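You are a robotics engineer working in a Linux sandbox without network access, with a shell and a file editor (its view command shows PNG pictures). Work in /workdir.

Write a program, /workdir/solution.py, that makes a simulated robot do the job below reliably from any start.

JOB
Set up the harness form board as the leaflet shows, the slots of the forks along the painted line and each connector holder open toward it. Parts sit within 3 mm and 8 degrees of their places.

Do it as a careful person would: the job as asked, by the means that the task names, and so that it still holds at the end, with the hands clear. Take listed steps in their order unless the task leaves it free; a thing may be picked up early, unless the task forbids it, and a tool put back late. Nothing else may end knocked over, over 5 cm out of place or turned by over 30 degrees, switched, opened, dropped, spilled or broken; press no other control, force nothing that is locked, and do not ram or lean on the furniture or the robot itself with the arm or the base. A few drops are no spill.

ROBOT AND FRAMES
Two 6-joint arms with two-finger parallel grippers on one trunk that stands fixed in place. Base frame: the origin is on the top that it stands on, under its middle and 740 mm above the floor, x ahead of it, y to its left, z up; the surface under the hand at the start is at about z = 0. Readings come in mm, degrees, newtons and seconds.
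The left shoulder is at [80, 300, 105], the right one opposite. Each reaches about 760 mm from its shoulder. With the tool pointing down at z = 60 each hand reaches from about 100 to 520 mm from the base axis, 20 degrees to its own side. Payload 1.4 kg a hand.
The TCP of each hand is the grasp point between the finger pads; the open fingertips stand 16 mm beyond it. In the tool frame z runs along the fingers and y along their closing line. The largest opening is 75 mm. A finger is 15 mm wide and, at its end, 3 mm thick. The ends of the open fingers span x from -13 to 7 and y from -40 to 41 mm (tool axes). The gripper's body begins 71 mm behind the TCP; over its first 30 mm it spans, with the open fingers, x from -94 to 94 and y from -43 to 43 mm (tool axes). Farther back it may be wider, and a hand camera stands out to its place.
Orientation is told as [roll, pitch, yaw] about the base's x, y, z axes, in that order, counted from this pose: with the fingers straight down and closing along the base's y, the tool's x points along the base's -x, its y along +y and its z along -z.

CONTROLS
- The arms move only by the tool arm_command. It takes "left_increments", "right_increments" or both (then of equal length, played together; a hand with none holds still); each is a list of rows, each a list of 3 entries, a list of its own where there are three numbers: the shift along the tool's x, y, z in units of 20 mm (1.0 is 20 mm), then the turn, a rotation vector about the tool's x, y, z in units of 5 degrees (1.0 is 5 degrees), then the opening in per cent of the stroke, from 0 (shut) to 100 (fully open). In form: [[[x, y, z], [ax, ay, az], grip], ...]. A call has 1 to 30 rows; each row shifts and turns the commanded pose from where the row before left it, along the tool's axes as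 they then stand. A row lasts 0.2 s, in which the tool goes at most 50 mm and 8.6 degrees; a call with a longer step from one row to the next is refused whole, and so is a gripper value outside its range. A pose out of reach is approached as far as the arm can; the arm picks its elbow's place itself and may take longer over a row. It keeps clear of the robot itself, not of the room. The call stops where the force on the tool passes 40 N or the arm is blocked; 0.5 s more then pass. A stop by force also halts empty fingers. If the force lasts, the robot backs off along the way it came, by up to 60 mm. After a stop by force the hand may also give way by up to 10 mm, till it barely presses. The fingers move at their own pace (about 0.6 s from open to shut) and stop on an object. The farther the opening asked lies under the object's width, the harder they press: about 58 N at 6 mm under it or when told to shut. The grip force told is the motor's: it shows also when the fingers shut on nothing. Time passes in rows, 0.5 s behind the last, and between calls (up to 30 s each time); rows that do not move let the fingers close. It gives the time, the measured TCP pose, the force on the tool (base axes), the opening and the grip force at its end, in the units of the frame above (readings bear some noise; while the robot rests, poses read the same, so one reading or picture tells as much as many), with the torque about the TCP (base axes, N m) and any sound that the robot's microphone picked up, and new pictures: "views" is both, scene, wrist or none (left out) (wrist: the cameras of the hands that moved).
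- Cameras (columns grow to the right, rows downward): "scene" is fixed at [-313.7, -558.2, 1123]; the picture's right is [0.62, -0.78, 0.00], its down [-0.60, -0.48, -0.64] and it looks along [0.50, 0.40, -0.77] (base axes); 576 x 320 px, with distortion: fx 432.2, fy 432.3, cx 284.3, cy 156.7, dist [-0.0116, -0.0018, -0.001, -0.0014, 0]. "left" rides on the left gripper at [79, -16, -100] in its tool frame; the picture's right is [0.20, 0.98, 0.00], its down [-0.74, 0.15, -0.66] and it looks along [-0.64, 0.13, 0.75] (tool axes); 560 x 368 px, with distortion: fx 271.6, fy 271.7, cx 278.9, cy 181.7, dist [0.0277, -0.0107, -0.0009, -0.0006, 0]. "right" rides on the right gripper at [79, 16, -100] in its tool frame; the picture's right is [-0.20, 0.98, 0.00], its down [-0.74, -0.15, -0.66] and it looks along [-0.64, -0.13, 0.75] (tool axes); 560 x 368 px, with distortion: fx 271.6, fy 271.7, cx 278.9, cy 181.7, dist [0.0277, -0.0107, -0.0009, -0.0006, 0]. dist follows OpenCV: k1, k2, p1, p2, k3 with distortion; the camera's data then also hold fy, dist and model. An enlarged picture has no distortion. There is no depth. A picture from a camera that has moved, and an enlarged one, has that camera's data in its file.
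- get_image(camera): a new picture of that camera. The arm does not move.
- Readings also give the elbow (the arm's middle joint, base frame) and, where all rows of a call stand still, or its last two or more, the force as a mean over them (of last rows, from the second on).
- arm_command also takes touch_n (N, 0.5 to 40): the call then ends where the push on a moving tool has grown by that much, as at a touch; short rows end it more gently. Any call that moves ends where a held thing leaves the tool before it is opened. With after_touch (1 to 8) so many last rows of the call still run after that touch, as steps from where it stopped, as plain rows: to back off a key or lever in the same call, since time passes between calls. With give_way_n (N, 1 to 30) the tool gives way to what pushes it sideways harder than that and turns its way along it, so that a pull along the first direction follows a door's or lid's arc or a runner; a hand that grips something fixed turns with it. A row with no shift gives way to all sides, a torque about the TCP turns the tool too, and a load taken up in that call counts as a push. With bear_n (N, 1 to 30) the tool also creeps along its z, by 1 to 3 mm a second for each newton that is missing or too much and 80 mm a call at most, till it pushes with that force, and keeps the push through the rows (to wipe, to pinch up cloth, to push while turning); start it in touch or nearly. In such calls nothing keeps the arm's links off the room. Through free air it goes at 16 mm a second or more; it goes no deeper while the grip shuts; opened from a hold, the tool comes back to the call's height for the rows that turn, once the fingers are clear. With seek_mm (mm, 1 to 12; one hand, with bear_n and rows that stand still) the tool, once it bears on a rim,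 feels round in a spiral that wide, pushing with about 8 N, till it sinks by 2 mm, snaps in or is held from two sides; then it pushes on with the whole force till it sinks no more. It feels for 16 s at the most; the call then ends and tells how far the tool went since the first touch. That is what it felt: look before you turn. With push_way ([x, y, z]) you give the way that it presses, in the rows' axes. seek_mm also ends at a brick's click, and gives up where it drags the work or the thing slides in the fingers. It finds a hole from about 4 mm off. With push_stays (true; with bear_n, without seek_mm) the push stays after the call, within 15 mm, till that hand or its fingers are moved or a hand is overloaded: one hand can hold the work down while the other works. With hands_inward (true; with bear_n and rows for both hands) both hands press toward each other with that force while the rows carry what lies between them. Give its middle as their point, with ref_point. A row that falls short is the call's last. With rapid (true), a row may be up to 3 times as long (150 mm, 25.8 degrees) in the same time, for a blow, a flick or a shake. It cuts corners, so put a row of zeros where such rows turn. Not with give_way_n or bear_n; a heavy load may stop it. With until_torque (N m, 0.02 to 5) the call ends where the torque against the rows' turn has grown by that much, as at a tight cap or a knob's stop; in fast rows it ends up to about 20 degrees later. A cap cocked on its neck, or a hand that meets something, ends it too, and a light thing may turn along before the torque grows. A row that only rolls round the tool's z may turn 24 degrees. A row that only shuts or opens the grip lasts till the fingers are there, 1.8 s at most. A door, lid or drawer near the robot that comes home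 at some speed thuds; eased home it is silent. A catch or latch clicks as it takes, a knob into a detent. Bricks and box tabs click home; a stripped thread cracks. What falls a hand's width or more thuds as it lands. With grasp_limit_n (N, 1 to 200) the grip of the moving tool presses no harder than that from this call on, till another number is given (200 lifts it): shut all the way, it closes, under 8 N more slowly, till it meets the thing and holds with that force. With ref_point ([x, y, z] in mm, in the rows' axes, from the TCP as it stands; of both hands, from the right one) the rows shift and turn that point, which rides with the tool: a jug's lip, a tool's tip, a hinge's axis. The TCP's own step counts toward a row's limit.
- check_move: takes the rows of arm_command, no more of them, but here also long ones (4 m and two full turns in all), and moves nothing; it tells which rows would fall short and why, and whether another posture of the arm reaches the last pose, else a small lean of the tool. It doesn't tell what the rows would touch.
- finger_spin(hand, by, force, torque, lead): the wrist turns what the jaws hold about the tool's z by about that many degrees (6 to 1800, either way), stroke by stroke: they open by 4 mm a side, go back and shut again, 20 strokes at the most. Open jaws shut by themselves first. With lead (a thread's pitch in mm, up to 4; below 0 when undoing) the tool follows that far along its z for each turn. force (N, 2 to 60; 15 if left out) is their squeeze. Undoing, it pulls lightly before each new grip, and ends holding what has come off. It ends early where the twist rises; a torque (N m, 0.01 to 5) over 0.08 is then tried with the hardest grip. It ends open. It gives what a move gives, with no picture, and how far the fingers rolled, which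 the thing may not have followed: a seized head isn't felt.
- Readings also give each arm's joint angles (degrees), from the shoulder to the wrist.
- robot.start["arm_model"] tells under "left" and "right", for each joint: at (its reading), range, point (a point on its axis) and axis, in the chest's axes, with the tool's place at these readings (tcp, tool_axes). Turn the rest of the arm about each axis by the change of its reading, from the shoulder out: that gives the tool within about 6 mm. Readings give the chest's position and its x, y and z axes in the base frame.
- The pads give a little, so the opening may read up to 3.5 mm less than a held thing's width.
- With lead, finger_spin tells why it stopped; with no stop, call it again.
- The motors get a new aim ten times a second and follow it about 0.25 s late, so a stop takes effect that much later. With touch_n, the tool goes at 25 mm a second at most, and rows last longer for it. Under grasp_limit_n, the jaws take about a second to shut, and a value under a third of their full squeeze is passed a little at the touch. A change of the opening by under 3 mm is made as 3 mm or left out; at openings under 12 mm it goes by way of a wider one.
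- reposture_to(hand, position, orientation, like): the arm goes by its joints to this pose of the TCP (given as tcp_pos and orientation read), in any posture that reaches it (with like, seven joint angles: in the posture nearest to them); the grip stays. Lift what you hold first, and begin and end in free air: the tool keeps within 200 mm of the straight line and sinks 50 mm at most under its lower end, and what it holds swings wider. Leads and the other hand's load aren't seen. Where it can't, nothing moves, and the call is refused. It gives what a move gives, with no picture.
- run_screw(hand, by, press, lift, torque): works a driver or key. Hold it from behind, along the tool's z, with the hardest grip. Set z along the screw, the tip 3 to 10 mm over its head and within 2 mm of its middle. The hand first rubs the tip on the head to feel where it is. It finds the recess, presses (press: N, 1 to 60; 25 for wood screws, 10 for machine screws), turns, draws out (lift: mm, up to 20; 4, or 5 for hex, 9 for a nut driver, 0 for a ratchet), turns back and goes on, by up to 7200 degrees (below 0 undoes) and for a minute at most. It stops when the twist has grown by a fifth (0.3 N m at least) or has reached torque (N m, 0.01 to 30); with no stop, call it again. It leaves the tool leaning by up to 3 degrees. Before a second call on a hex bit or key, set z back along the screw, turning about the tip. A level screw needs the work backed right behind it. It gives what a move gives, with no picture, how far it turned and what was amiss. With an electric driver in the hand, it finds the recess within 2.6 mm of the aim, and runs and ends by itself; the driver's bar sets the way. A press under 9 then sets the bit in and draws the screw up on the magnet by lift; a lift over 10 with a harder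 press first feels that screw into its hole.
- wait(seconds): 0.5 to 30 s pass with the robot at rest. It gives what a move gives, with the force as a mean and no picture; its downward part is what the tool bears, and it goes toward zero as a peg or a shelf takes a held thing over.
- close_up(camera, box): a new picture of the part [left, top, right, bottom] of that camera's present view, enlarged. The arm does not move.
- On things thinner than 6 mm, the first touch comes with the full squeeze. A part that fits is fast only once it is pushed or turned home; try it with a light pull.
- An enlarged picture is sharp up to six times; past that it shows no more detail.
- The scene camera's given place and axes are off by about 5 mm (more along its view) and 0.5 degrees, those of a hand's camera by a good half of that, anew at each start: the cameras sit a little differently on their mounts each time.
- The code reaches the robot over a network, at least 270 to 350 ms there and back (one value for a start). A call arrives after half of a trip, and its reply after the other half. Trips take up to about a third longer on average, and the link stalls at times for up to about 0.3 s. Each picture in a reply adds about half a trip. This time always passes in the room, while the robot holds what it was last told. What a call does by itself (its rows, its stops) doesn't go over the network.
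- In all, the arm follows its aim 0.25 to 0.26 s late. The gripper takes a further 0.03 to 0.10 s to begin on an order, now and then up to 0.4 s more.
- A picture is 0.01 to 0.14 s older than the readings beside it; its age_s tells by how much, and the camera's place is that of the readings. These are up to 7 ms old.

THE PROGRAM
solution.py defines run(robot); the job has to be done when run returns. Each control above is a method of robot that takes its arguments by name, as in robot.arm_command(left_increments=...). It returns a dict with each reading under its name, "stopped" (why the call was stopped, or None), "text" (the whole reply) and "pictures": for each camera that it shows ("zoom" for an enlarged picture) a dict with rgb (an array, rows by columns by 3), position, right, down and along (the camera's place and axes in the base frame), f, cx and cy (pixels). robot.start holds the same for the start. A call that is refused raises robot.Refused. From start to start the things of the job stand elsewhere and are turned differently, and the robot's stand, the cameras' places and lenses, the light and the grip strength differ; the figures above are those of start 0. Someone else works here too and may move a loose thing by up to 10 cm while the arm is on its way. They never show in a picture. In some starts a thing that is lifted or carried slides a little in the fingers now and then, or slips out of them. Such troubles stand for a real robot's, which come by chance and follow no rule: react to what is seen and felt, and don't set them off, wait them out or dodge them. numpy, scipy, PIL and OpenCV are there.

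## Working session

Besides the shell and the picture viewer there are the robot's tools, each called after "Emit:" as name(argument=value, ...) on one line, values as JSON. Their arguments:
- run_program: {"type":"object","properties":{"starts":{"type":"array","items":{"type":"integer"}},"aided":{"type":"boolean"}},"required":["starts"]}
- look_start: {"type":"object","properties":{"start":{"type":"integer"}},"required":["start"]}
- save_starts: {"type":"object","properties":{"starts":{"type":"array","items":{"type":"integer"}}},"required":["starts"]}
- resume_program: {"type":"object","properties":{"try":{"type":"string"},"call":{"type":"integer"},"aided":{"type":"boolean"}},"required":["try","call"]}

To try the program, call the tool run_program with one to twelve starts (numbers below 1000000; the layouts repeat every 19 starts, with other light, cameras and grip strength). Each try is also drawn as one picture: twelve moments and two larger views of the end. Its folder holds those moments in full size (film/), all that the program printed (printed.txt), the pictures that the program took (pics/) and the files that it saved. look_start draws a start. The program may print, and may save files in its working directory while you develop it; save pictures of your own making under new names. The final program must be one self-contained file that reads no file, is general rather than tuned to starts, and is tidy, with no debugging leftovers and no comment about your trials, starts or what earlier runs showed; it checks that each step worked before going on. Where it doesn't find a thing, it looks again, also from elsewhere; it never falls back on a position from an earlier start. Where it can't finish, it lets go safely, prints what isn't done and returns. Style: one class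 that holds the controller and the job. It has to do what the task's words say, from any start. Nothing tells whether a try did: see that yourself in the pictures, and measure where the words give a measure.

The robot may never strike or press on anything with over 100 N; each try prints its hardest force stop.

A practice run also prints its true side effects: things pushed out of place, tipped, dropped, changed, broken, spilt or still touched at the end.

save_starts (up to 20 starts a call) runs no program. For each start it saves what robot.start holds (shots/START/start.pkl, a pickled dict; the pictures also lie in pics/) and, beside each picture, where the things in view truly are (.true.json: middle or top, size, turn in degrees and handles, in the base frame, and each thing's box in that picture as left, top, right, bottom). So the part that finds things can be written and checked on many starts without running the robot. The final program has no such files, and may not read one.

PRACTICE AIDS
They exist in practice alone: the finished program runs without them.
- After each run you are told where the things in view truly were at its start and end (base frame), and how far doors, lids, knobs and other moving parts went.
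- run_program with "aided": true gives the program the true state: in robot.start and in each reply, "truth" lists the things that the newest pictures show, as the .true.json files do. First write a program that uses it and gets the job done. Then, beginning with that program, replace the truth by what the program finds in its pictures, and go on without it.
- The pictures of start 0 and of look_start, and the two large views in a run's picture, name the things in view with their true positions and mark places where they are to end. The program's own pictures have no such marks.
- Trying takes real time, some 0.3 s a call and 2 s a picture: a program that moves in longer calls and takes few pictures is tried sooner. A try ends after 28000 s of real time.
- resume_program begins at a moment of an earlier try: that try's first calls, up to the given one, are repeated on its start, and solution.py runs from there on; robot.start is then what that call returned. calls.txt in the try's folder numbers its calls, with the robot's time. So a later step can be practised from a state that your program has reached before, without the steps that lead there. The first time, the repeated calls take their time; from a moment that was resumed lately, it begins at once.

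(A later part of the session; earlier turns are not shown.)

```bash
cd /workdir && grep -v '^$' $(ls -d runs/*_start0 | tail -1)/printed.txt | sed -n '/PART/,$p' | grep -v -E 'FURN' | cut -c1-230
```

```text
[82 126s] PART yellow at [-33.  209.7  32.4] tilt 0.0 yaw 130.1 | err [ 0.  -0.1  1.4] dtilt 0.0 dyaw 2.8
[82 126s] PART black at [ 141.  -400.4   21. ] tilt 0.0 yaw -100.2 | err [ 2.5  0.9 -1. ] dtilt 0.0 dyaw -0.6
[82 126s] PART yellow at [ 239.1 -298.1   27.7] tilt 0.0 yaw -116.0 | err [ 0.9  1.8 -3.3] dtilt 0.0 dyaw -2.3
[82 126s] PART blue at [  50.1 -387.7   31.8] tilt 0.0 yaw -17.4 | err [0.9 0.7 0.8] dtilt 0.0 dyaw 0.3
[82 126s] PART green at [-210.3  -19.8   21.7] tilt 0.0 yaw -17.6 | err [ 0.3 -1.3 -0.3] dtilt 0.0 dyaw -0.0
[82 126s] PART red at [130.6 195.4  21.8] tilt 0.0 yaw -70.5 | err [ 3.1  1.8 -0.2] dtilt 0.0 dyaw 0.2
[82 126s] PART yellow at [159.  340.6  29.9] tilt 0.0 yaw -37.2 | err [ 3.   3.3 -1.1] dtilt 0.0 dyaw -1.6
[82 126s] PART blue at [ -6.5 414.3  31.8] tilt 0.0 yaw -37.1 | err [1.3 0.8 0.8] dtilt 0.0 dyaw -0.5
[82 126s] PART blue at [248.5 279.8  32.1] tilt 0.0 yaw -57.5 | err [ 2.1 -0.6  1.1] dtilt 0.0 dyaw -0.8
[82 126s] PART blue at [-133.7 -200.9   29.1] tilt 0.0 yaw -0.9 | err [ 1.5  2.8 -1.9] dtilt 0.0 dyaw -0.2
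[82 126s] PLAN black 0.2s 36 ['right lean -0 close -0 tip [ 0.  0. 22.] -> [ -70. -156.    7.] up']
[85 135s] BLOB right green [-358. -573.   23.] False
[86 135s] ID black at [ 139.4 -401.8   20.4] tilt 0.7 yaw -100.1 | err [ 0.8 -0.5 -1.6] dtilt 0.7 dyaw -0.5 doubt 0.37 [0.03 0.98 0.52] dist 191 0.3s
[86 135s] PLAN black 0.2s 35 ['right lean -0 close -0 tip [ 0.  0. 22.] -> [ -70. -156.    7.] up']
[87 139s] glide True miss [-1.3 -0.3  2.2] [ 0.2 -0.1 -0.3] F [-0.6  0.7  2.4] op 50.6 
[88 140s] glide True miss [ 0.8 -0.1 -0.1] [-0.2  0.  -0.1] F [ 0.5 -0.9  1.7] op 50.6 
[89 141s] glide True miss [-0.3 -0.7 -0.9] [-0.2  0.1 -0.2] F [1.6 0.5 0.9] op 50.6 
[90 142s] glide True miss [-0.4 -0.4 -0.6] [-0.   0.1  0.1] F [ 0.9 -0.3  0. ] op 50.6 
[91 143s] glide True miss [ 0.1  0.1 -0.4] [-0.  -0.   0.1] F [-3.   0.1 -1.7] op 50.6 
[92 144s] glide True miss [0.2 0.2 3.1] [-0.  -0.   0.1] F [0.3 1.2 1.6] op 50.6 
[93 146s] FINGERS 0 -> 29.1 57.7 F [ 0.2  0.  -0.8]
[94 147s] glide True miss [ 0.9 -0.3 -2.5] [ 0.2 -0.  -0.1] F [-0.2 -0.3 -2.7] op 29.1 
[94 147s] PLAN black 0.1s 42 ['right lean -0 close 0 tip [ 0.  0. 22.] -> [ -70. -156.    7.] up']
[98 156s] SIGHT right 9 q [ 53.   7. 108.  63.  92. -38.] before [ 0.4 -0.1  1.1 -0.1  0.3 -0. ] after [ 0.  -0.1  0.1  0.   0.1 -0. ]
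[98 156s] BLOB right blue [-215.   12.   23.] True
[99 156s] ID blue at [-232.3   14.7    8.4] tilt 88.1 yaw -84.9 up [ 1.   -0.01  0.03] | err [-97.1 218.4 -22.6] dtilt 88.1 dyaw -84.2 doubt 4.40 [1. 1. 1.] dist 317 1.2s
[100 156s] HELD black change [ 1.  -0.  -1.5  0.2 -1.5  0. ] doubt 0.46 [0.08 0.92 0.12] 0.3s black at [ -70.  -153.    60.4] tilt 1.8 yaw 89.7 | err [0.4 1.2 0.4] dtilt -1.2 dyaw 0.3
[100 156s] PLAN black 0.1s 38 ['right lean 1 close -0 tip [-0.  0. 24.] -> [ -70. -156.    7.] up']
[101 161s] glide True miss [-1.4 -0.9 -0.8] [0.4 0.2 0.1] F [ 0.5 -0.3  1.7] op 29.1 
[102 162s] glide True miss [ 0.7  0.2 -1.5] [-0.   0.1  0.1] F [-1.2 -2.9 -2.4] op 29.1 
[103 163s] glide True miss [ 0.1 -0.1 -0.4] [-0.1  0.1  0.1] F [ 1.4  1.  -1.4] op 29.1 
[104 164s] DOWN 15.5 [ 0.4 -0.7 16.4] [-0.1  0.1 -0. ] [1.  1.5 0.9]
[105 165s] DOWN 13.0 [ 0.1 -1.2 14.5] [-0.1  0.1 -0. ] [0.4 0.7 2.7]
[106 166s] DOWN 10.5 [ 0.7 -1.3 11.6] [-0.1  0.1 -0.1] [-0.2 -0.1  1.3]
[107 167s] DOWN 8.0 [ 0.8 -0.6  9.4] [-0.  0. -0.] [-0.7 -0.6  1.9]
[108 168s] DOWN 5.5 [ 1.2 -0.5  6.9] [-0.1  0.1 -0.1] [-1.1  0.5  1.3]
[109 169s] DOWN 3.0 [ 1.1 -0.1  4.6] [-0.2  0.1 -0.1] [-1.9 -0.1  1.3]
[110 170s] DOWN 0.5 [1.2 0.1 2.5] [-0.2  0.2 -0.1] [ 0.  -0.7  1.1]
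[111 171s] DOWN -2.0 [ 0.7 -0.1 -0.3] [-0.1  0.1 -0. ] [0.7 0.8 1.6]
[112 172s] DOWN -4.5 [ 1.6 -0.3 -1.1] [-0.1  0.1 -0.2] [0.1 2.4 8.5]
[113 174s] DOWN -7.0 [ 1.5 -0.4 -1.5] [-0.2  0.  -0.2] [ 0.6  6.5 17.2]
[114 174s] DOWN -9.5 [ 1.2 -0.5 -1.8] [-0.3  0.  -0.2] [-1.4  3.3 20.8]
[115 176s] DOWN -12.0 [ 0.2 -2.1 -3.1] [-0.5  0.1 -0.1] [ 0.7  6.1 23.7]
[116 176s] SIGHT right 10 q [ 53.  10. 113.  57.  93. -38.] before [ 2.5  0.3  2.3 -0.1  0.6  0.1] after [ 1.3 -0.2  1.1  0.   0.4  0.1]
[117 176s] HELD black change [ 1.  -0.  -0.7  0.1 -1.4  0.3] doubt 0.43 [0.07 0.92 0.19] 0.0s black at [ -69.3 -155.3   26.6] tilt 1.3 yaw 90.3 | err [ 1.   0.9 -0.4] dtilt 0.3 dyaw -0.1
[118 178s] FINGERS 44.0 -> 44.2 0.1 F [0.3 1.3 9.4]
[119 180s] glide True miss [ 2.2  0.8 -4.6] [ 0.3 -0.3 -0.2] F [ 0.   0.  -2.5] op 44.2 
[121 181s] SIGHT right 11 q [ 53.   7. 102.  70.  93. -38.] before [-0.3  0.7 -1.4  0.1  0.1 -0.3] after [-0.3  0.6 -1.   0.1  0.1 -0.2]
[121 181s] BLOB right blue [-214.    9.   23.] True
[122 181s] ID blue at [-220.2  -11.3   30.7] tilt 128.0 yaw -113.7 up [-0.08  0.78 -0.62] | err [-85.  192.4  -0.3] dtilt 128.0 dyaw 67.0 doubt 5.21 [1.   0.29 1.  ] dist 327 1.2s
[123 181s] ID black at [ -69.3 -155.5   26.5] tilt 0.9 yaw 90.2 | err [ 1.1  0.7 -0.5] dtilt 0.9 dyaw -0.2 doubt 0.39 [0.05 0.98 0.1 ] dist 191 0.3s
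[123 181s] PLAN yellow 0.4s 35 ['right lean -15 close 120 tip [-1.  2. 47.] -> [ 70. -78.   7.] up']
[127 190s] ID yellow at [ 238.5 -297.1   32.3] tilt 1.1 yaw -115.9 | err [0.3 2.9 1.3] dtilt 1.1 dyaw -2.3 doubt 0.23 [0.   0.99 0.53] dist 196 0.4s
[127 190s] PLAN yellow 0.2s 34 ['right lean -15 close 120 tip [-1.  2. 47.] -> [ 70. -78.   7.] up']
[128 193s] glide True miss [-1.8 -0.8 -3.4] [-0.1  0.7 -0.2] F [-3.7 -1.4 -1.7] op 41.3 
[129 195s] glide True miss [ 0.6  0.4 -1.2] [-0.1  0.4 -0.2] F [10.   0.5  2.4] op 41.3 
[130 196s] glide True miss [-0.2  0.3  0.9] [ 0.1 -0.1 -0.1] F [9.7 0.2 1.9] op 41.3 
[131 197s] glide True miss [ 1.8 -0.4  1.8] [ 0.  -0.4  0.1] F [-9.7 -0.6 -2.4] op 41.3 
[132 198s] glide True miss [-0.9 -0.2 -1.8] [-0.   0.2  0.2] F [7.9 0.5 1.2] op 41.3 
[133 199s] glide True miss [-0.7  0.2 -0.5] [-0.   0.1  0.2] F [7.2 0.7 1.4] op 41.3 
[134 200s] FINGERS 0 -> 19.5 57.4 F [9.5 1.  1.4]
[135 202s] glide True miss [-0.   0.2 -0.2] [-0.  -0.2 -0.2] F [12.7  0.6  2.1] op 19.5 
[135 202s] PLAN yellow 0.2s 40 ['right lean -15 close 120 tip [-1.  2. 47.] -> [ 70. -78.   7.] up']
[138 207s] SIGHT right 12 q [40. 29. 74. 61. 95.  9.] before [ 0.3 -0.3 -1.6  0.1 -0.4  0.2] after [ 0.2 -0.1 -0.2  0.1 -0.2  0.1]
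[139 207s] HELD yellow change [-0.6  2.3  2.3  1.9  0.3  2.7] doubt 0.26 [0.01 0.9  0.35] 0.1s yellow at [ 69.1 -77.1  67.2] tilt 1.3 yaw -87.1 | err [1.2 0.8 1.2] dtilt 0.3 dyaw 0.5
[139 207s] PLAN yellow 0.2s 37 ['right lean -13 close 117 tip [-1.  2. 45.] -> [ 70. -78.   7.] up']
[140 209s] glide True miss [ 1.3 -0.3  1. ] [-0.  -0.3  0.4] F [-4.8 -3.8 -2. ] op 19.5 
[141 210s] glide True miss [1.2 0.5 0.1] [ 0.2 -0.1 -0.3] F [-2.6 -0.3 -0.2] op 19.5 
[142 212s] glide True miss [-0.5  0.1 -1.4] [-0.2  0.2 -0.2] F [-4.3 -3.4 -2.5] op 19.5 
[143 212s] glide True miss [0.8 0.2 0.3] [ 0.  -0.1 -0.3] F [-3.2 -2.  -1.5] op 19.5 
[144 214s] DOWN 15.5 [ 0.6  0.2 17.6] [-0.   0.  -0.3] [0.8 0.4 2.3]
[145 214s] DOWN 13.0 [-0.6 -0.2 14.2] [-0.2  0.1 -0.2] [-2.7 -2.8 -0.2]
[146 216s] DOWN 10.5 [-0.2 -0.  11.3] [ 0.1  0.1 -0.2] [5.8 5.3 1.6]
[147 216s] DOWN 8.0 [0.3 0.6 9.3] [ 0.1 -0.  -0.2] [1.9 1.4 2.1]
[148 218s] DOWN 5.5 [0.4 0.7 7.7] [ 0.2  0.  -0.2] [2.9 1.5 1.8]
[149 219s] DOWN 3.0 [0.4 0.5 5.1] [ 0.2  0.  -0.2] [1.2 0.3 0.8]
[150 220s] DOWN 0.5 [0.3 0.5 3. ] [ 0.2  0.  -0.2] [1.1 0.7 1.3]
[151 221s] DOWN -2.0 [0.5 0.2 1.3] [ 0.3 -0.1 -0.2] [0.2 0.5 0.5]
[152 222s] DOWN -4.5 [ 0.7 -0.1 -1.3] [ 0.3 -0.1 -0.2] [0.5 0.2 1.3]
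[153 223s] DOWN -7.0 [ 0.8 -0.1 -2.2] [ 0.3 -0.1 -0.3] [3.7 4.3 7.7]
[154 224s] DOWN -9.5 [ 0.8 -0.6 -2.7] [ 0.5 -0.2 -0.3] [ 2.6  3.7 13. ]
[155 225s] DOWN -12.0 [ 0.8 -0.6 -3.1] [ 0.4 -0.1 -0.3] [-1.2  1.7 12.4]
[156 225s] SIGHT right 13 q [39. 30. 79. 55. 94. 11.] before [ 0.6 -0.4  1.8 -0.   0.2  0.1] after [ 0.3 -0.3  1.  -0.   0.1  0.1]
[157 225s] HELD yellow change [-0.3  0.5 -0.4  0.   0.  20.6] doubt 0.31 [0.02 0.95 0.44] 0.1s yellow at [ 71.4 -78.   36.1] tilt 0.7 yaw -69.7 | err [1.5 0.9 0.1] dtilt -0.3 dyaw 21.9
[158 228s] FINGERS 34.8 -> 34.2 0.0 F [-4.8 -3.7 -0.7]
[159 229s] glide True miss [ 2.   1.8 -0.4] [ 0.2 -0.2  0.1] F [-1.  -1.  -0.5] op 34.2 
[161 230s] SIGHT right 14 q [40. 31. 65. 69. 94. 11.] before [ 0.9  1.9 -0.3  0.  -0.2 -0.1] after [ 0.8  1.6 -0.2  0.  -0.2 -0.1]
[162 230s] ID yellow at [ 70.9 -77.7  35.5] tilt 1.1 yaw -142.8 | err [ 1.   0.1 -0.5] dtilt 1.1 dyaw 38.9 doubt 0.44 [0.   0.99 0.76] dist 194 0.3s
[162 230s] PLAN blue 0.2s 37 ['right lean -15 close -0 tip [ 3.  0. 31.] -> [ 0. 78.  7.] up']
[165 235s] SIGHT right 15 q [ 54. -21. 126.  65. 104.  52.] before [-0.7  1.   0.2 -0.3 -0.3  0.1] after [-0.3  0.7  0.1 -0.3 -0.2 -0.1]
[166 235s] ID blue at [-132.2 -204.6   29.5] tilt 0.6 yaw -3.0 | err [ 3.  -0.9 -1.5] dtilt 0.6 dyaw -2.4 doubt 0.48 [0.02 0.85 0.66] dist 183 1.2s
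[166 235s] PLAN blue 0.2s 36 ['right lean -15 close -0 tip [ 3.  0. 31.] -> [ 0. 78.  7.] up']
[167 240s] glide True miss [ 0.8 -0.5  2. ] [ 0.2 -0.1 -0.1] F [0.4 1.6 2.2] op 46.4 
[168 241s] glide True miss [ 0.3 -0.5 -0.1] [ 0.2 -0.1  0. ] F [-0.5 -0.5  1.9] op 46.4 
[169 242s] glide True miss [ 0.6 -0.2  0.4] [-0.3 -0.1 -0.3] F [ 0.5 -0.4  1.8] op 46.4 
[170 244s] FINGERS 0 -> 25.0 58.6 F [2.  2.5 1.2]
[171 246s] glide True miss [ 2.   1.8 -1. ] [-0.1 -0.2 -0.2] F [-0.2 -0.3 -3.7] op 25.0 
[171 246s] PLAN blue 0.1s 42 ['right lean -15 close 0 tip [ 3.  0. 31.] -> [ 0. 78.  7.] up']
[174 251s] SIGHT right 16 q [ 59.  53.  35.  76.  84. -31.] before [-0.8  1.9  0.1 -0.1  0.  -0.2] after [-0.8  1.   0.3 -0.   0.  -0.2]
[175 251s] HELD blue change [-1.4  0.1  2.9  0.7  0.3 -0.3] doubt 0.51 [0.03 0.8  0.42] 0.2s blue at [ 0.2 75.8 70.8] tilt 0.7 yaw 89.7 | err [-0.   1.3  0.8] dtilt -0.3 dyaw -0.7
[175 251s] PLAN blue 0.1s 39 ['right lean -15 close 0 tip [ 4.  0. 28.] -> [ 0. 78.  7.] up']
[176 254s] glide True miss [-0.1 -1.7 -2.7] [-0.4  0.6 -0.2] F [6.2 9.7 1.8] op 25.0 
[177 256s] glide True miss [ 0.3  1.1 -0.7] [ 0.  -0.2  0.3] F [-5.2 -9.7 -3. ] op 25.0 
[178 256s] glide True miss [ 0.  -0.  -1.4] [-0.1 -0.  -0.1] F [4.1 7.1 1. ] op 25.0 
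[179 258s] glide True miss [-0.2 -0.5 -0. ] [ 0.  -0.  -0.1] F [-3.1 -3.7 -3.8] op 25.0 
[180 259s] DOWN 15.5 [-0.5 -0.8 16.4] [-0.1  0.1 -0. ] [1.5 1.9 0.2]
[181 260s] DOWN 13.0 [-0.3 -0.6 13.3] [-0.1  0.1 -0. ] [5.6 8.8 1.8]
[182 261s] DOWN 10.5 [ 0.3  0.1 11.8] [ 0.1 -0.  -0.1] [4.6 8.4 2.8]
[183 262s] DOWN 8.0 [ 1.   0.5 11.1] [ 0.3 -0.2 -0.1] [1.2 3.3 0.6]
[184 263s] DOWN 5.5 [0.9 0.3 9.6] [ 0.2 -0.1 -0.1] [1.4 2.6 1.5]
[185 264s] DOWN 3.0 [1.3 0.5 5.3] [ 0.1 -0.1 -0.1] [ 5.7 11.3  2.2]
[186 265s] DOWN 0.5 [1.7 0.6 4.4] [ 0.2 -0.1 -0.2] [4.  7.2 1.2]
[187 266s] DOWN -2.0 [1.2 0.5 2.8] [ 0.1 -0.1 -0.1] [1.6 1.4 1.8]
[188 267s] DOWN -4.5 [ 1.3  0.1 -0.9] [ 0.2 -0.1 -0.2] [5.8 8.4 4.5]
[189 268s] DOWN -7.0 [ 2.1  0.  -1.2] [ 0.2 -0.1 -0.2] [5.5 8.4 8.2]
[190 269s] DOWN -9.5 [ 1.4  0.2 -1.9] [ 0.3 -0.2 -0.2] [ 3.4  6.6 10.1]
[191 270s] DOWN -12.0 [ 1.   0.4 -2.3] [ 0.4 -0.2 -0.2] [ 3.6  5.5 11.7]
[192 270s] SIGHT right 17 q [ 60.  50.  49.  65.  85. -31.] before [ 0.1  0.1  1.3 -0.1  0.2 -0. ] after [-0.   0.2  0.8 -0.1  0.2 -0. ]
[193 270s] HELD blue change [-0.3  0.2  0.5  0.4 -0.5 -0.1] doubt 0.65 [0.04 0.72 0.58] 0.2s blue at [ 0.2 78.3 36.9] tilt 1.0 yaw 89.8 | err [-0.   0.8  0.9] dtilt 0.0 dyaw -0.5
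[194 273s] FINGERS 40.0 -> 40.0 0.0 F [-4.5 -7.  -2.3]
[195 275s] glide True miss [ 1.6 -0.4 -1.1] [ 0.4 -0.3 -0. ] F [-6.8 -9.6 -3.3] op 40.0 
[197 276s] SIGHT right 18 q [ 60.  57.  23.  83.  85. -31.] before [-0.6  1.  -0.3  0.1  0.  -0.2] after [-0.6  0.9 -0.1  0.1  0.1 -0.2]
[198 276s] ID blue at [ 0.5 79.5 35.2] tilt 0.5 yaw 88.4 | err [ 0.3  1.9 -0.8] dtilt 0.5 dyaw -1.9 doubt 0.40 [0.   0.95 0.59] dist 178 0.3s
calls 198 pics 58 sim 276s real 195s (robot 166s)
```

```bash
cd /workdir && wc -l src/* && cat src/10_head.py src/20_geom.py
```

```text
   37 src/10_head.py
  214 src/20_geom.py
  227 src/30_vision.py
  119 src/40_parts.py
   41 src/45_grips.py
  579 src/50_job.py
  207 src/60_work.py
    2 src/80_run.py
 1426 total
"""Sets up the harness form board: three connector holders, three corner posts, four routing forks.

Lengths are in mm and angles in degrees. The world frame is the board's: its origin lies on the table under the
board's middle, x points away from the robot, y to the left and z up. A part's frame has its origin at the foot of
the peg and z along the peg; a fork's slot runs along x and a holder is open toward +x.
"""
import heapq
from itertools import product
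from types import SimpleNamespace as Record

import cv2
import numpy as np
from numpy.linalg import inv, norm
from scipy.optimize import least_squares
from scipy.spatial import ConvexHull
from scipy.spatial.transform import Rotation

# The leaflet's steps in their order: colour of the part, its hole as (row, column), and its turn on the board.
STEPS = [("black", (2, 4), 90), ("green", (0, 4), 90), ("red", (1, 0), -90),
         ("yellow", (0, 3), 0), ("yellow", (1, 3), 0), ("yellow", (2, 1), 0),
         ("blue", (1, 1), 90), ("blue", (1, 2), 90), ("blue", (2, 2), 90), ("blue", (2, 3), 90)]
PAINTED_LINE = [((1, 0), (1, 1)), ((1, 1), (1, 2)), ((1, 2), (1, 3)), ((1, 3), (0, 3)), ((0, 3), (0, 4)),
                ((1, 1), (2, 1)), ((2, 1), (2, 2)), ((2, 2), (2, 3)), ((2, 3), (2, 4))]
KINDS = {"black": "holder", "green": "holder", "red": "holder", "yellow": "post", "blue": "fork"}

BOARD_HALF = (105, 190, 11)
BLOCK_HALF = (95, 48, 11)
BOARD_TOP = 22
PEG_LENGTH = 15
FINGERTIP = 16
STROKE, NARROW = 75, 13
GAPS = (20, 14, 9)
LIFT = 20
LEG_COST = 25
JOINT_RANGE = np.array([[-148, 173], [-88, 118], [2, 175], [-88, 88], [2, 178], [-118, 118]])
PARKED = np.array([0, -30, 85, 80, 90, 0.0])
X, Y, Z = np.eye(3)
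# ---------------------------------------------------------------------------------------------------- geometry

def pose(place=(0, 0, 0), turn=(0, 0, 0)):
    """Rigid transforms from places and rotation vectors."""
    place, turn = np.broadcast_arrays(np.asarray(place, float), np.asarray(turn, float))
    T = np.zeros(place.shape[:-1] + (4, 4))
    T[..., :3, :3] = Rotation.from_rotvec(np.radians(turn).reshape(-1, 3)).as_matrix().reshape(place.shape + (3,))
    T[..., :3, 3] = place
    T[..., 3, 3] = 1
    return T


def spin(axis, angle):
    return pose(turn=np.multiply.outer(angle, axis))


def twist(T):
    """The shift and the rotation vector of transforms, as six numbers each."""
    turn = Rotation.from_matrix(T[..., :3, :3].reshape(-1, 3, 3)).as_rotvec(degrees=True)
    return np.concatenate([T[..., :3, 3], turn.reshape(T.shape[:-2] + (3,))], -1)


def untwist(x):
    return pose(x[..., :3], x[..., 3:])


def apply(T, points):
    """One point or a list of points, moved by each of the transforms."""
    points = np.asarray(points, float)
    if points.ndim == 1:
        return T[..., :3, :3] @ points + T[..., :3, 3]
    return points @ T[..., :3, :3].swapaxes(-1, -2) + T[..., None, :3, 3]


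def turned_about(point, turn):
    return pose(point, turn) @ pose(-np.asarray(point))


def unit(v):
    return v / (norm(v, axis=-1, keepdims=True) + 1e-12)


def angle_between(a, b):
    return np.degrees(np.arccos(np.clip((a * b).sum(-1), -1, 1)))


def box(T, half):
    return Record(T=T, inverse=inv(T), half=np.array(half, float))


def box_distance(points, b):
    """Signed distance of points from a box."""
    beyond = np.abs(apply(b.inverse, points)) - b.half
    return norm(np.maximum(beyond, 0), axis=-1) + np.minimum(beyond.max(-1), 0)


def ray_range(origin, rays, boxes, margin=0):
    """The multiple of each ray at which it enters the first of the boxes."""
    nearest = np.full(rays.shape[:-1], np.inf)
    for b in boxes:
        along = rays @ b.T[:3, :3] + 1e-9
        middle, width = -apply(b.inverse, origin) / along, (b.half + margin) / np.abs(along)
        enter, leave = (middle - width).max(-1), (middle + width).min(-1)
        nearest = np.where((enter < leave) & (leave > 0), np.minimum(nearest, enter), nearest)
    return nearest


def hole_place(hole):
    return np.array([70.0 * (1 - hole[0]), 78.0 * (2 - hole[1]), BOARD_TOP])


def seat(hole, turn):
    """The pose of a part that is home in a hole."""
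    return pose(hole_place(hole) - PEG_LENGTH * Z, turn * Z)


# ------------------------------------------------------------------------------------------------------ shapes

def piece(corners, rounding=0.0):
    """A convex solid: the hull of the corners, grown by the rounding."""
    corners = np.array(corners, float)
    planes = np.unique(ConvexHull(corners).equations.round(4), axis=0) - [0, 0, 0, rounding]
    return Record(corners=corners, rounding=rounding, planes=planes)


def cuboid(xs, ys, zs, rounding):
    return piece(list(product(*[(min(s) + rounding, max(s) - rounding) for s in (xs, ys, zs)])), rounding)


def cylinder(radius, zs):
    return piece(np.vstack([apply(spin(Z, np.arange(0, 360, 15)), (radius, 0, z)) for z in zs]))


def part_shape(pieces, half, turns, ups):
    """A part on its peg; turns map it onto itself, ups are the directions that point up when it is at rest."""
    pieces = [piece([*product((-3.5, 3.5), (-3.5, 3.5), [0]), *product((-5, 5), (-5, 5), (2, 16))])] + pieces
    return Record(pieces=pieces, half=half, middle=half[2] * Z, turns=spin(Z, np.array(turns)), ups=np.array(ups),
                  corners=np.vstack([p.corners for p in pieces]),
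                  roundings=np.concatenate([[p.rounding] * len(p.corners) for p in pieces]))


SHAPES = {
    "holder": part_shape([cuboid((-16, 16), (-15, 15), (15, 27), 1.1), cuboid((-16, -11.7), (-14, 14), (25, 43), 1.1),
                          *[cuboid((-16, 16), (11.2 * s, 15 * s), (25, 43), 1.1) for s in (-1, 1)]],
                         (16, 15, 21.5), [0], [Z, X, -X, Y, -Y, -Z]),
    "post": part_shape([cylinder(11, (15, 18.3)), cylinder(7, (17, 57)), cylinder(10.4, (56.3, 61))],
                       (11, 11, 30.5), [0, 90, 180, 270], [Z, *apply(spin(Z, np.arange(0, 90, 18)), X), -Z]),
    "fork": part_shape([cuboid((-8, 8), (-13, 13), (15, 31), 2),
                        *[cuboid((-6, 6), (7 * s, 13 * s), (27, 61), 1.8) for s in (-1, 1)]],
                       (8, 13, 30.5), [0, 180], [Z, X, Y, -Z]),
}

# Sections of a finger in the tool frame: z, its span in x, and its span in y counted from the pad.
FINGER = np.array([(15.7, -6.9, 5.8, 0, 3), (-11.7, -30.1, 5.8, 0.8, 7.7), (-30.8, -48.2, 5.9, 2.3, 15.5),
                   (-47, -94, 7, 1, 25), (-71, -94, 7, 0, 28)])


def gripper_pieces(opening, sections=len(FINGER)):
    """The fingers in the tool frame, from their tips back over so many sections."""
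    pieces = []
    for side in (-1, 1):
        rings = [list(product((x0 + 0.5, x1 - 0.5), side * (opening / 2 + np.array([y0 + 0.5, y1 - 0.5])), [z]))
                 for z, x0, x1, y0, y1 in FINGER[:sections]]
        pieces += [piece(a + b, 0.5) for a, b in zip(rings, rings[1:])]
    return pieces


def gripper_balls(camera):
    """Balls that fill the shut gripper: x, y, z, radius, and the way along y in which each moves as it opens."""
    balls = []
    for side, z in product((-1, 1), (14.5, 8, 1, -7, -16, -27, -40, -57)):
        x0, x1, y0, y1 = [np.interp(-z, -FINGER[:, 0], column) for column in FINGER.T[1:]]
        radius = (y1 - y0) / 2
        balls += [(x, side * (y0 + radius), z, radius, side) for x in np.linspace(x0 + radius, x1 - radius, 3)]
    balls += [(x, y, -80, 12, 0) for x, y in product((-4, -44, -83), (-32, 32))]
    balls += [(-44, 0, z, 34, 0) for z in (-110, -150, -185)]
    balls += [(*camera + (6, 0, -8), 24, 0), (50, camera[1], -120, 18, 0), (15, 0, -115, 20, 0)]
    return np.array(balls)


# -------------------------------------------------------------------------------------------------- kinematics

UPPER_ARM, FOREARM, WRIST, ELBOW_BEND = 264.05, 252.24, 74, 13.76
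SHOULDER = np.array([20, 0, 105])
TOOL = np.array([44, 0, 166.3])
# Balls that fill the links: number of the link, centre in its frame, radius.
LINK_BALLS = [(1, (0, 0, 200), 42), (2, (0, 0, 0), 60), (2, (-55, 0, 10), 60), (2, (-42, 0, 75), 50),
              (2, (-28, 0, 135), 48), (2, (-13, 0, 195), 45), (3, (0, 0, 0), 42), (3, (-55, 0, 25), 38),
              (3, (-78, 0, 74), 40)]


def link_frames(side, q):
    """The frames of the six links and of the tool, seen from the foot of the arm."""
    q = np.moveaxis(np.asarray(q, float), -1, 0)
    frames = [spin(Z, -side * q[0])]
    for place, axis, angle in ((SHOULDER, Y, q[1]), (UPPER_ARM * Z, Y, q[2] - ELBOW_BEND),
                               (FOREARM * Z, Y, q[3] + ELBOW_BEND), (WRIST * Z, X, side * (90 - q[4])),
                               (0 * Z, Z, -side * q[5])):
        frames.append(frames[-1] @ pose(place, np.multiply.outer(angle, axis)))
    return frames + [frames[-1] @ pose(TOOL)]


def joint_angles(side, T):
    """Joint angles for tool poses seen from the foot of the arm; out of reach the elbow comes out straight."""
    wrist = apply(T, -TOOL)
    heading = np.degrees(np.arctan2(wrist[..., 1], wrist[..., 0]))
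    R = spin(Z, -heading) @ T
    pitch = (np.arctan2(R[..., 0, 2], R[..., 2, 2]) + np.pi / 4) % (2 * np.pi) - np.pi / 4
    lean = np.arcsin(np.clip(R[..., 1, 2], -1, 1))
    x, y = [R[..., 0, i] * np.cos(pitch) - R[..., 2, i] * np.sin(pitch) for i in (0, 1)]
    out = norm(wrist[..., :2], axis=-1) - SHOULDER[0] - WRIST * np.sin(pitch)
    up = wrist[..., 2] - SHOULDER[2] - WRIST * np.cos(pitch)
    bend = np.arccos(np.clip((out ** 2 + up ** 2 - UPPER_ARM ** 2 - FOREARM ** 2) / (2 * UPPER_ARM * FOREARM), -1, 1))
    shoulder = np.degrees(np.arctan2(out, up) - np.arctan2(FOREARM * np.sin(bend), UPPER_ARM + FOREARM * np.cos(bend)))
    elbow = np.degrees(bend) + ELBOW_BEND
    return np.stack([-side * heading, shoulder, elbow, np.degrees(pitch) - shoulder - elbow,
                     90 + side * np.degrees(lean), side * np.degrees(np.arctan2(y, x))], -1)


def joint_margin(q):
    return np.minimum(q - JOINT_RANGE[:, 0], JOINT_RANGE[:, 1] - q).min(-1)


def joint_errors(side, q, errors):
    """How far the joints truly are from their readings: an offset, a change with the angle, and sag."""
    frames = link_frames(side, q)
    weight = apply(frames[6], (-40, 0, -130))
    load = np.zeros(np.shape(q))
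    for joint, axis, lever in ((1, 1, 300), (2, 1, 300), (3, 1, 100), (4, 0, 100)):
        moment = np.cross(weight - frames[joint][..., :3, 3], -Z)
        load[..., joint] = (moment * frames[joint][..., :3, axis]).sum(-1) / lever
    return errors[0] + errors[1] * np.sin(np.radians(q - np.array([0, 10, 90, 70, 90, 0]))) + errors[2] * load


# What to expect of an arm's errors, by rows: joint offsets, their change, sag, the foot's pose, the camera's pose.
ERROR_SPREAD = np.array([[3, 3, 3, 4, 3, 3], [0.4] * 6, [0.01, 1, 1, 1, 1, 0.01], [1.5, 1.5, 5, 1, 1.5, 0.01],
                         [0.3, 0.3, 0.3, 0.3, 0.3, 0.3]])


def foot_pose(side, base, errors):
    """The world pose of an arm's foot; base is the robot's x, y and heading."""
    return pose((*base[:2], 0), base[2] * Z) @ pose((60, 300 * side, 0)) @ untwist(errors[3])


def true_frames(side, q, base, errors):
    """World frames of the links and the tool for joint readings q."""
    foot = foot_pose(side, base, errors)
    return [foot @ frame for frame in link_frames(side, q + joint_errors(side, q, errors))]


def read_tool(reply, hand):
    """The tool's pose in the robot's base frame, as the motors read it."""
    turn = Rotation.from_euler("xyz", reply[hand + "_orientation"], degrees=True).as_rotvec(degrees=True)
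    return pose(reply[hand + "_tcp_pos"], turn) @ spin(Y, 180)
```

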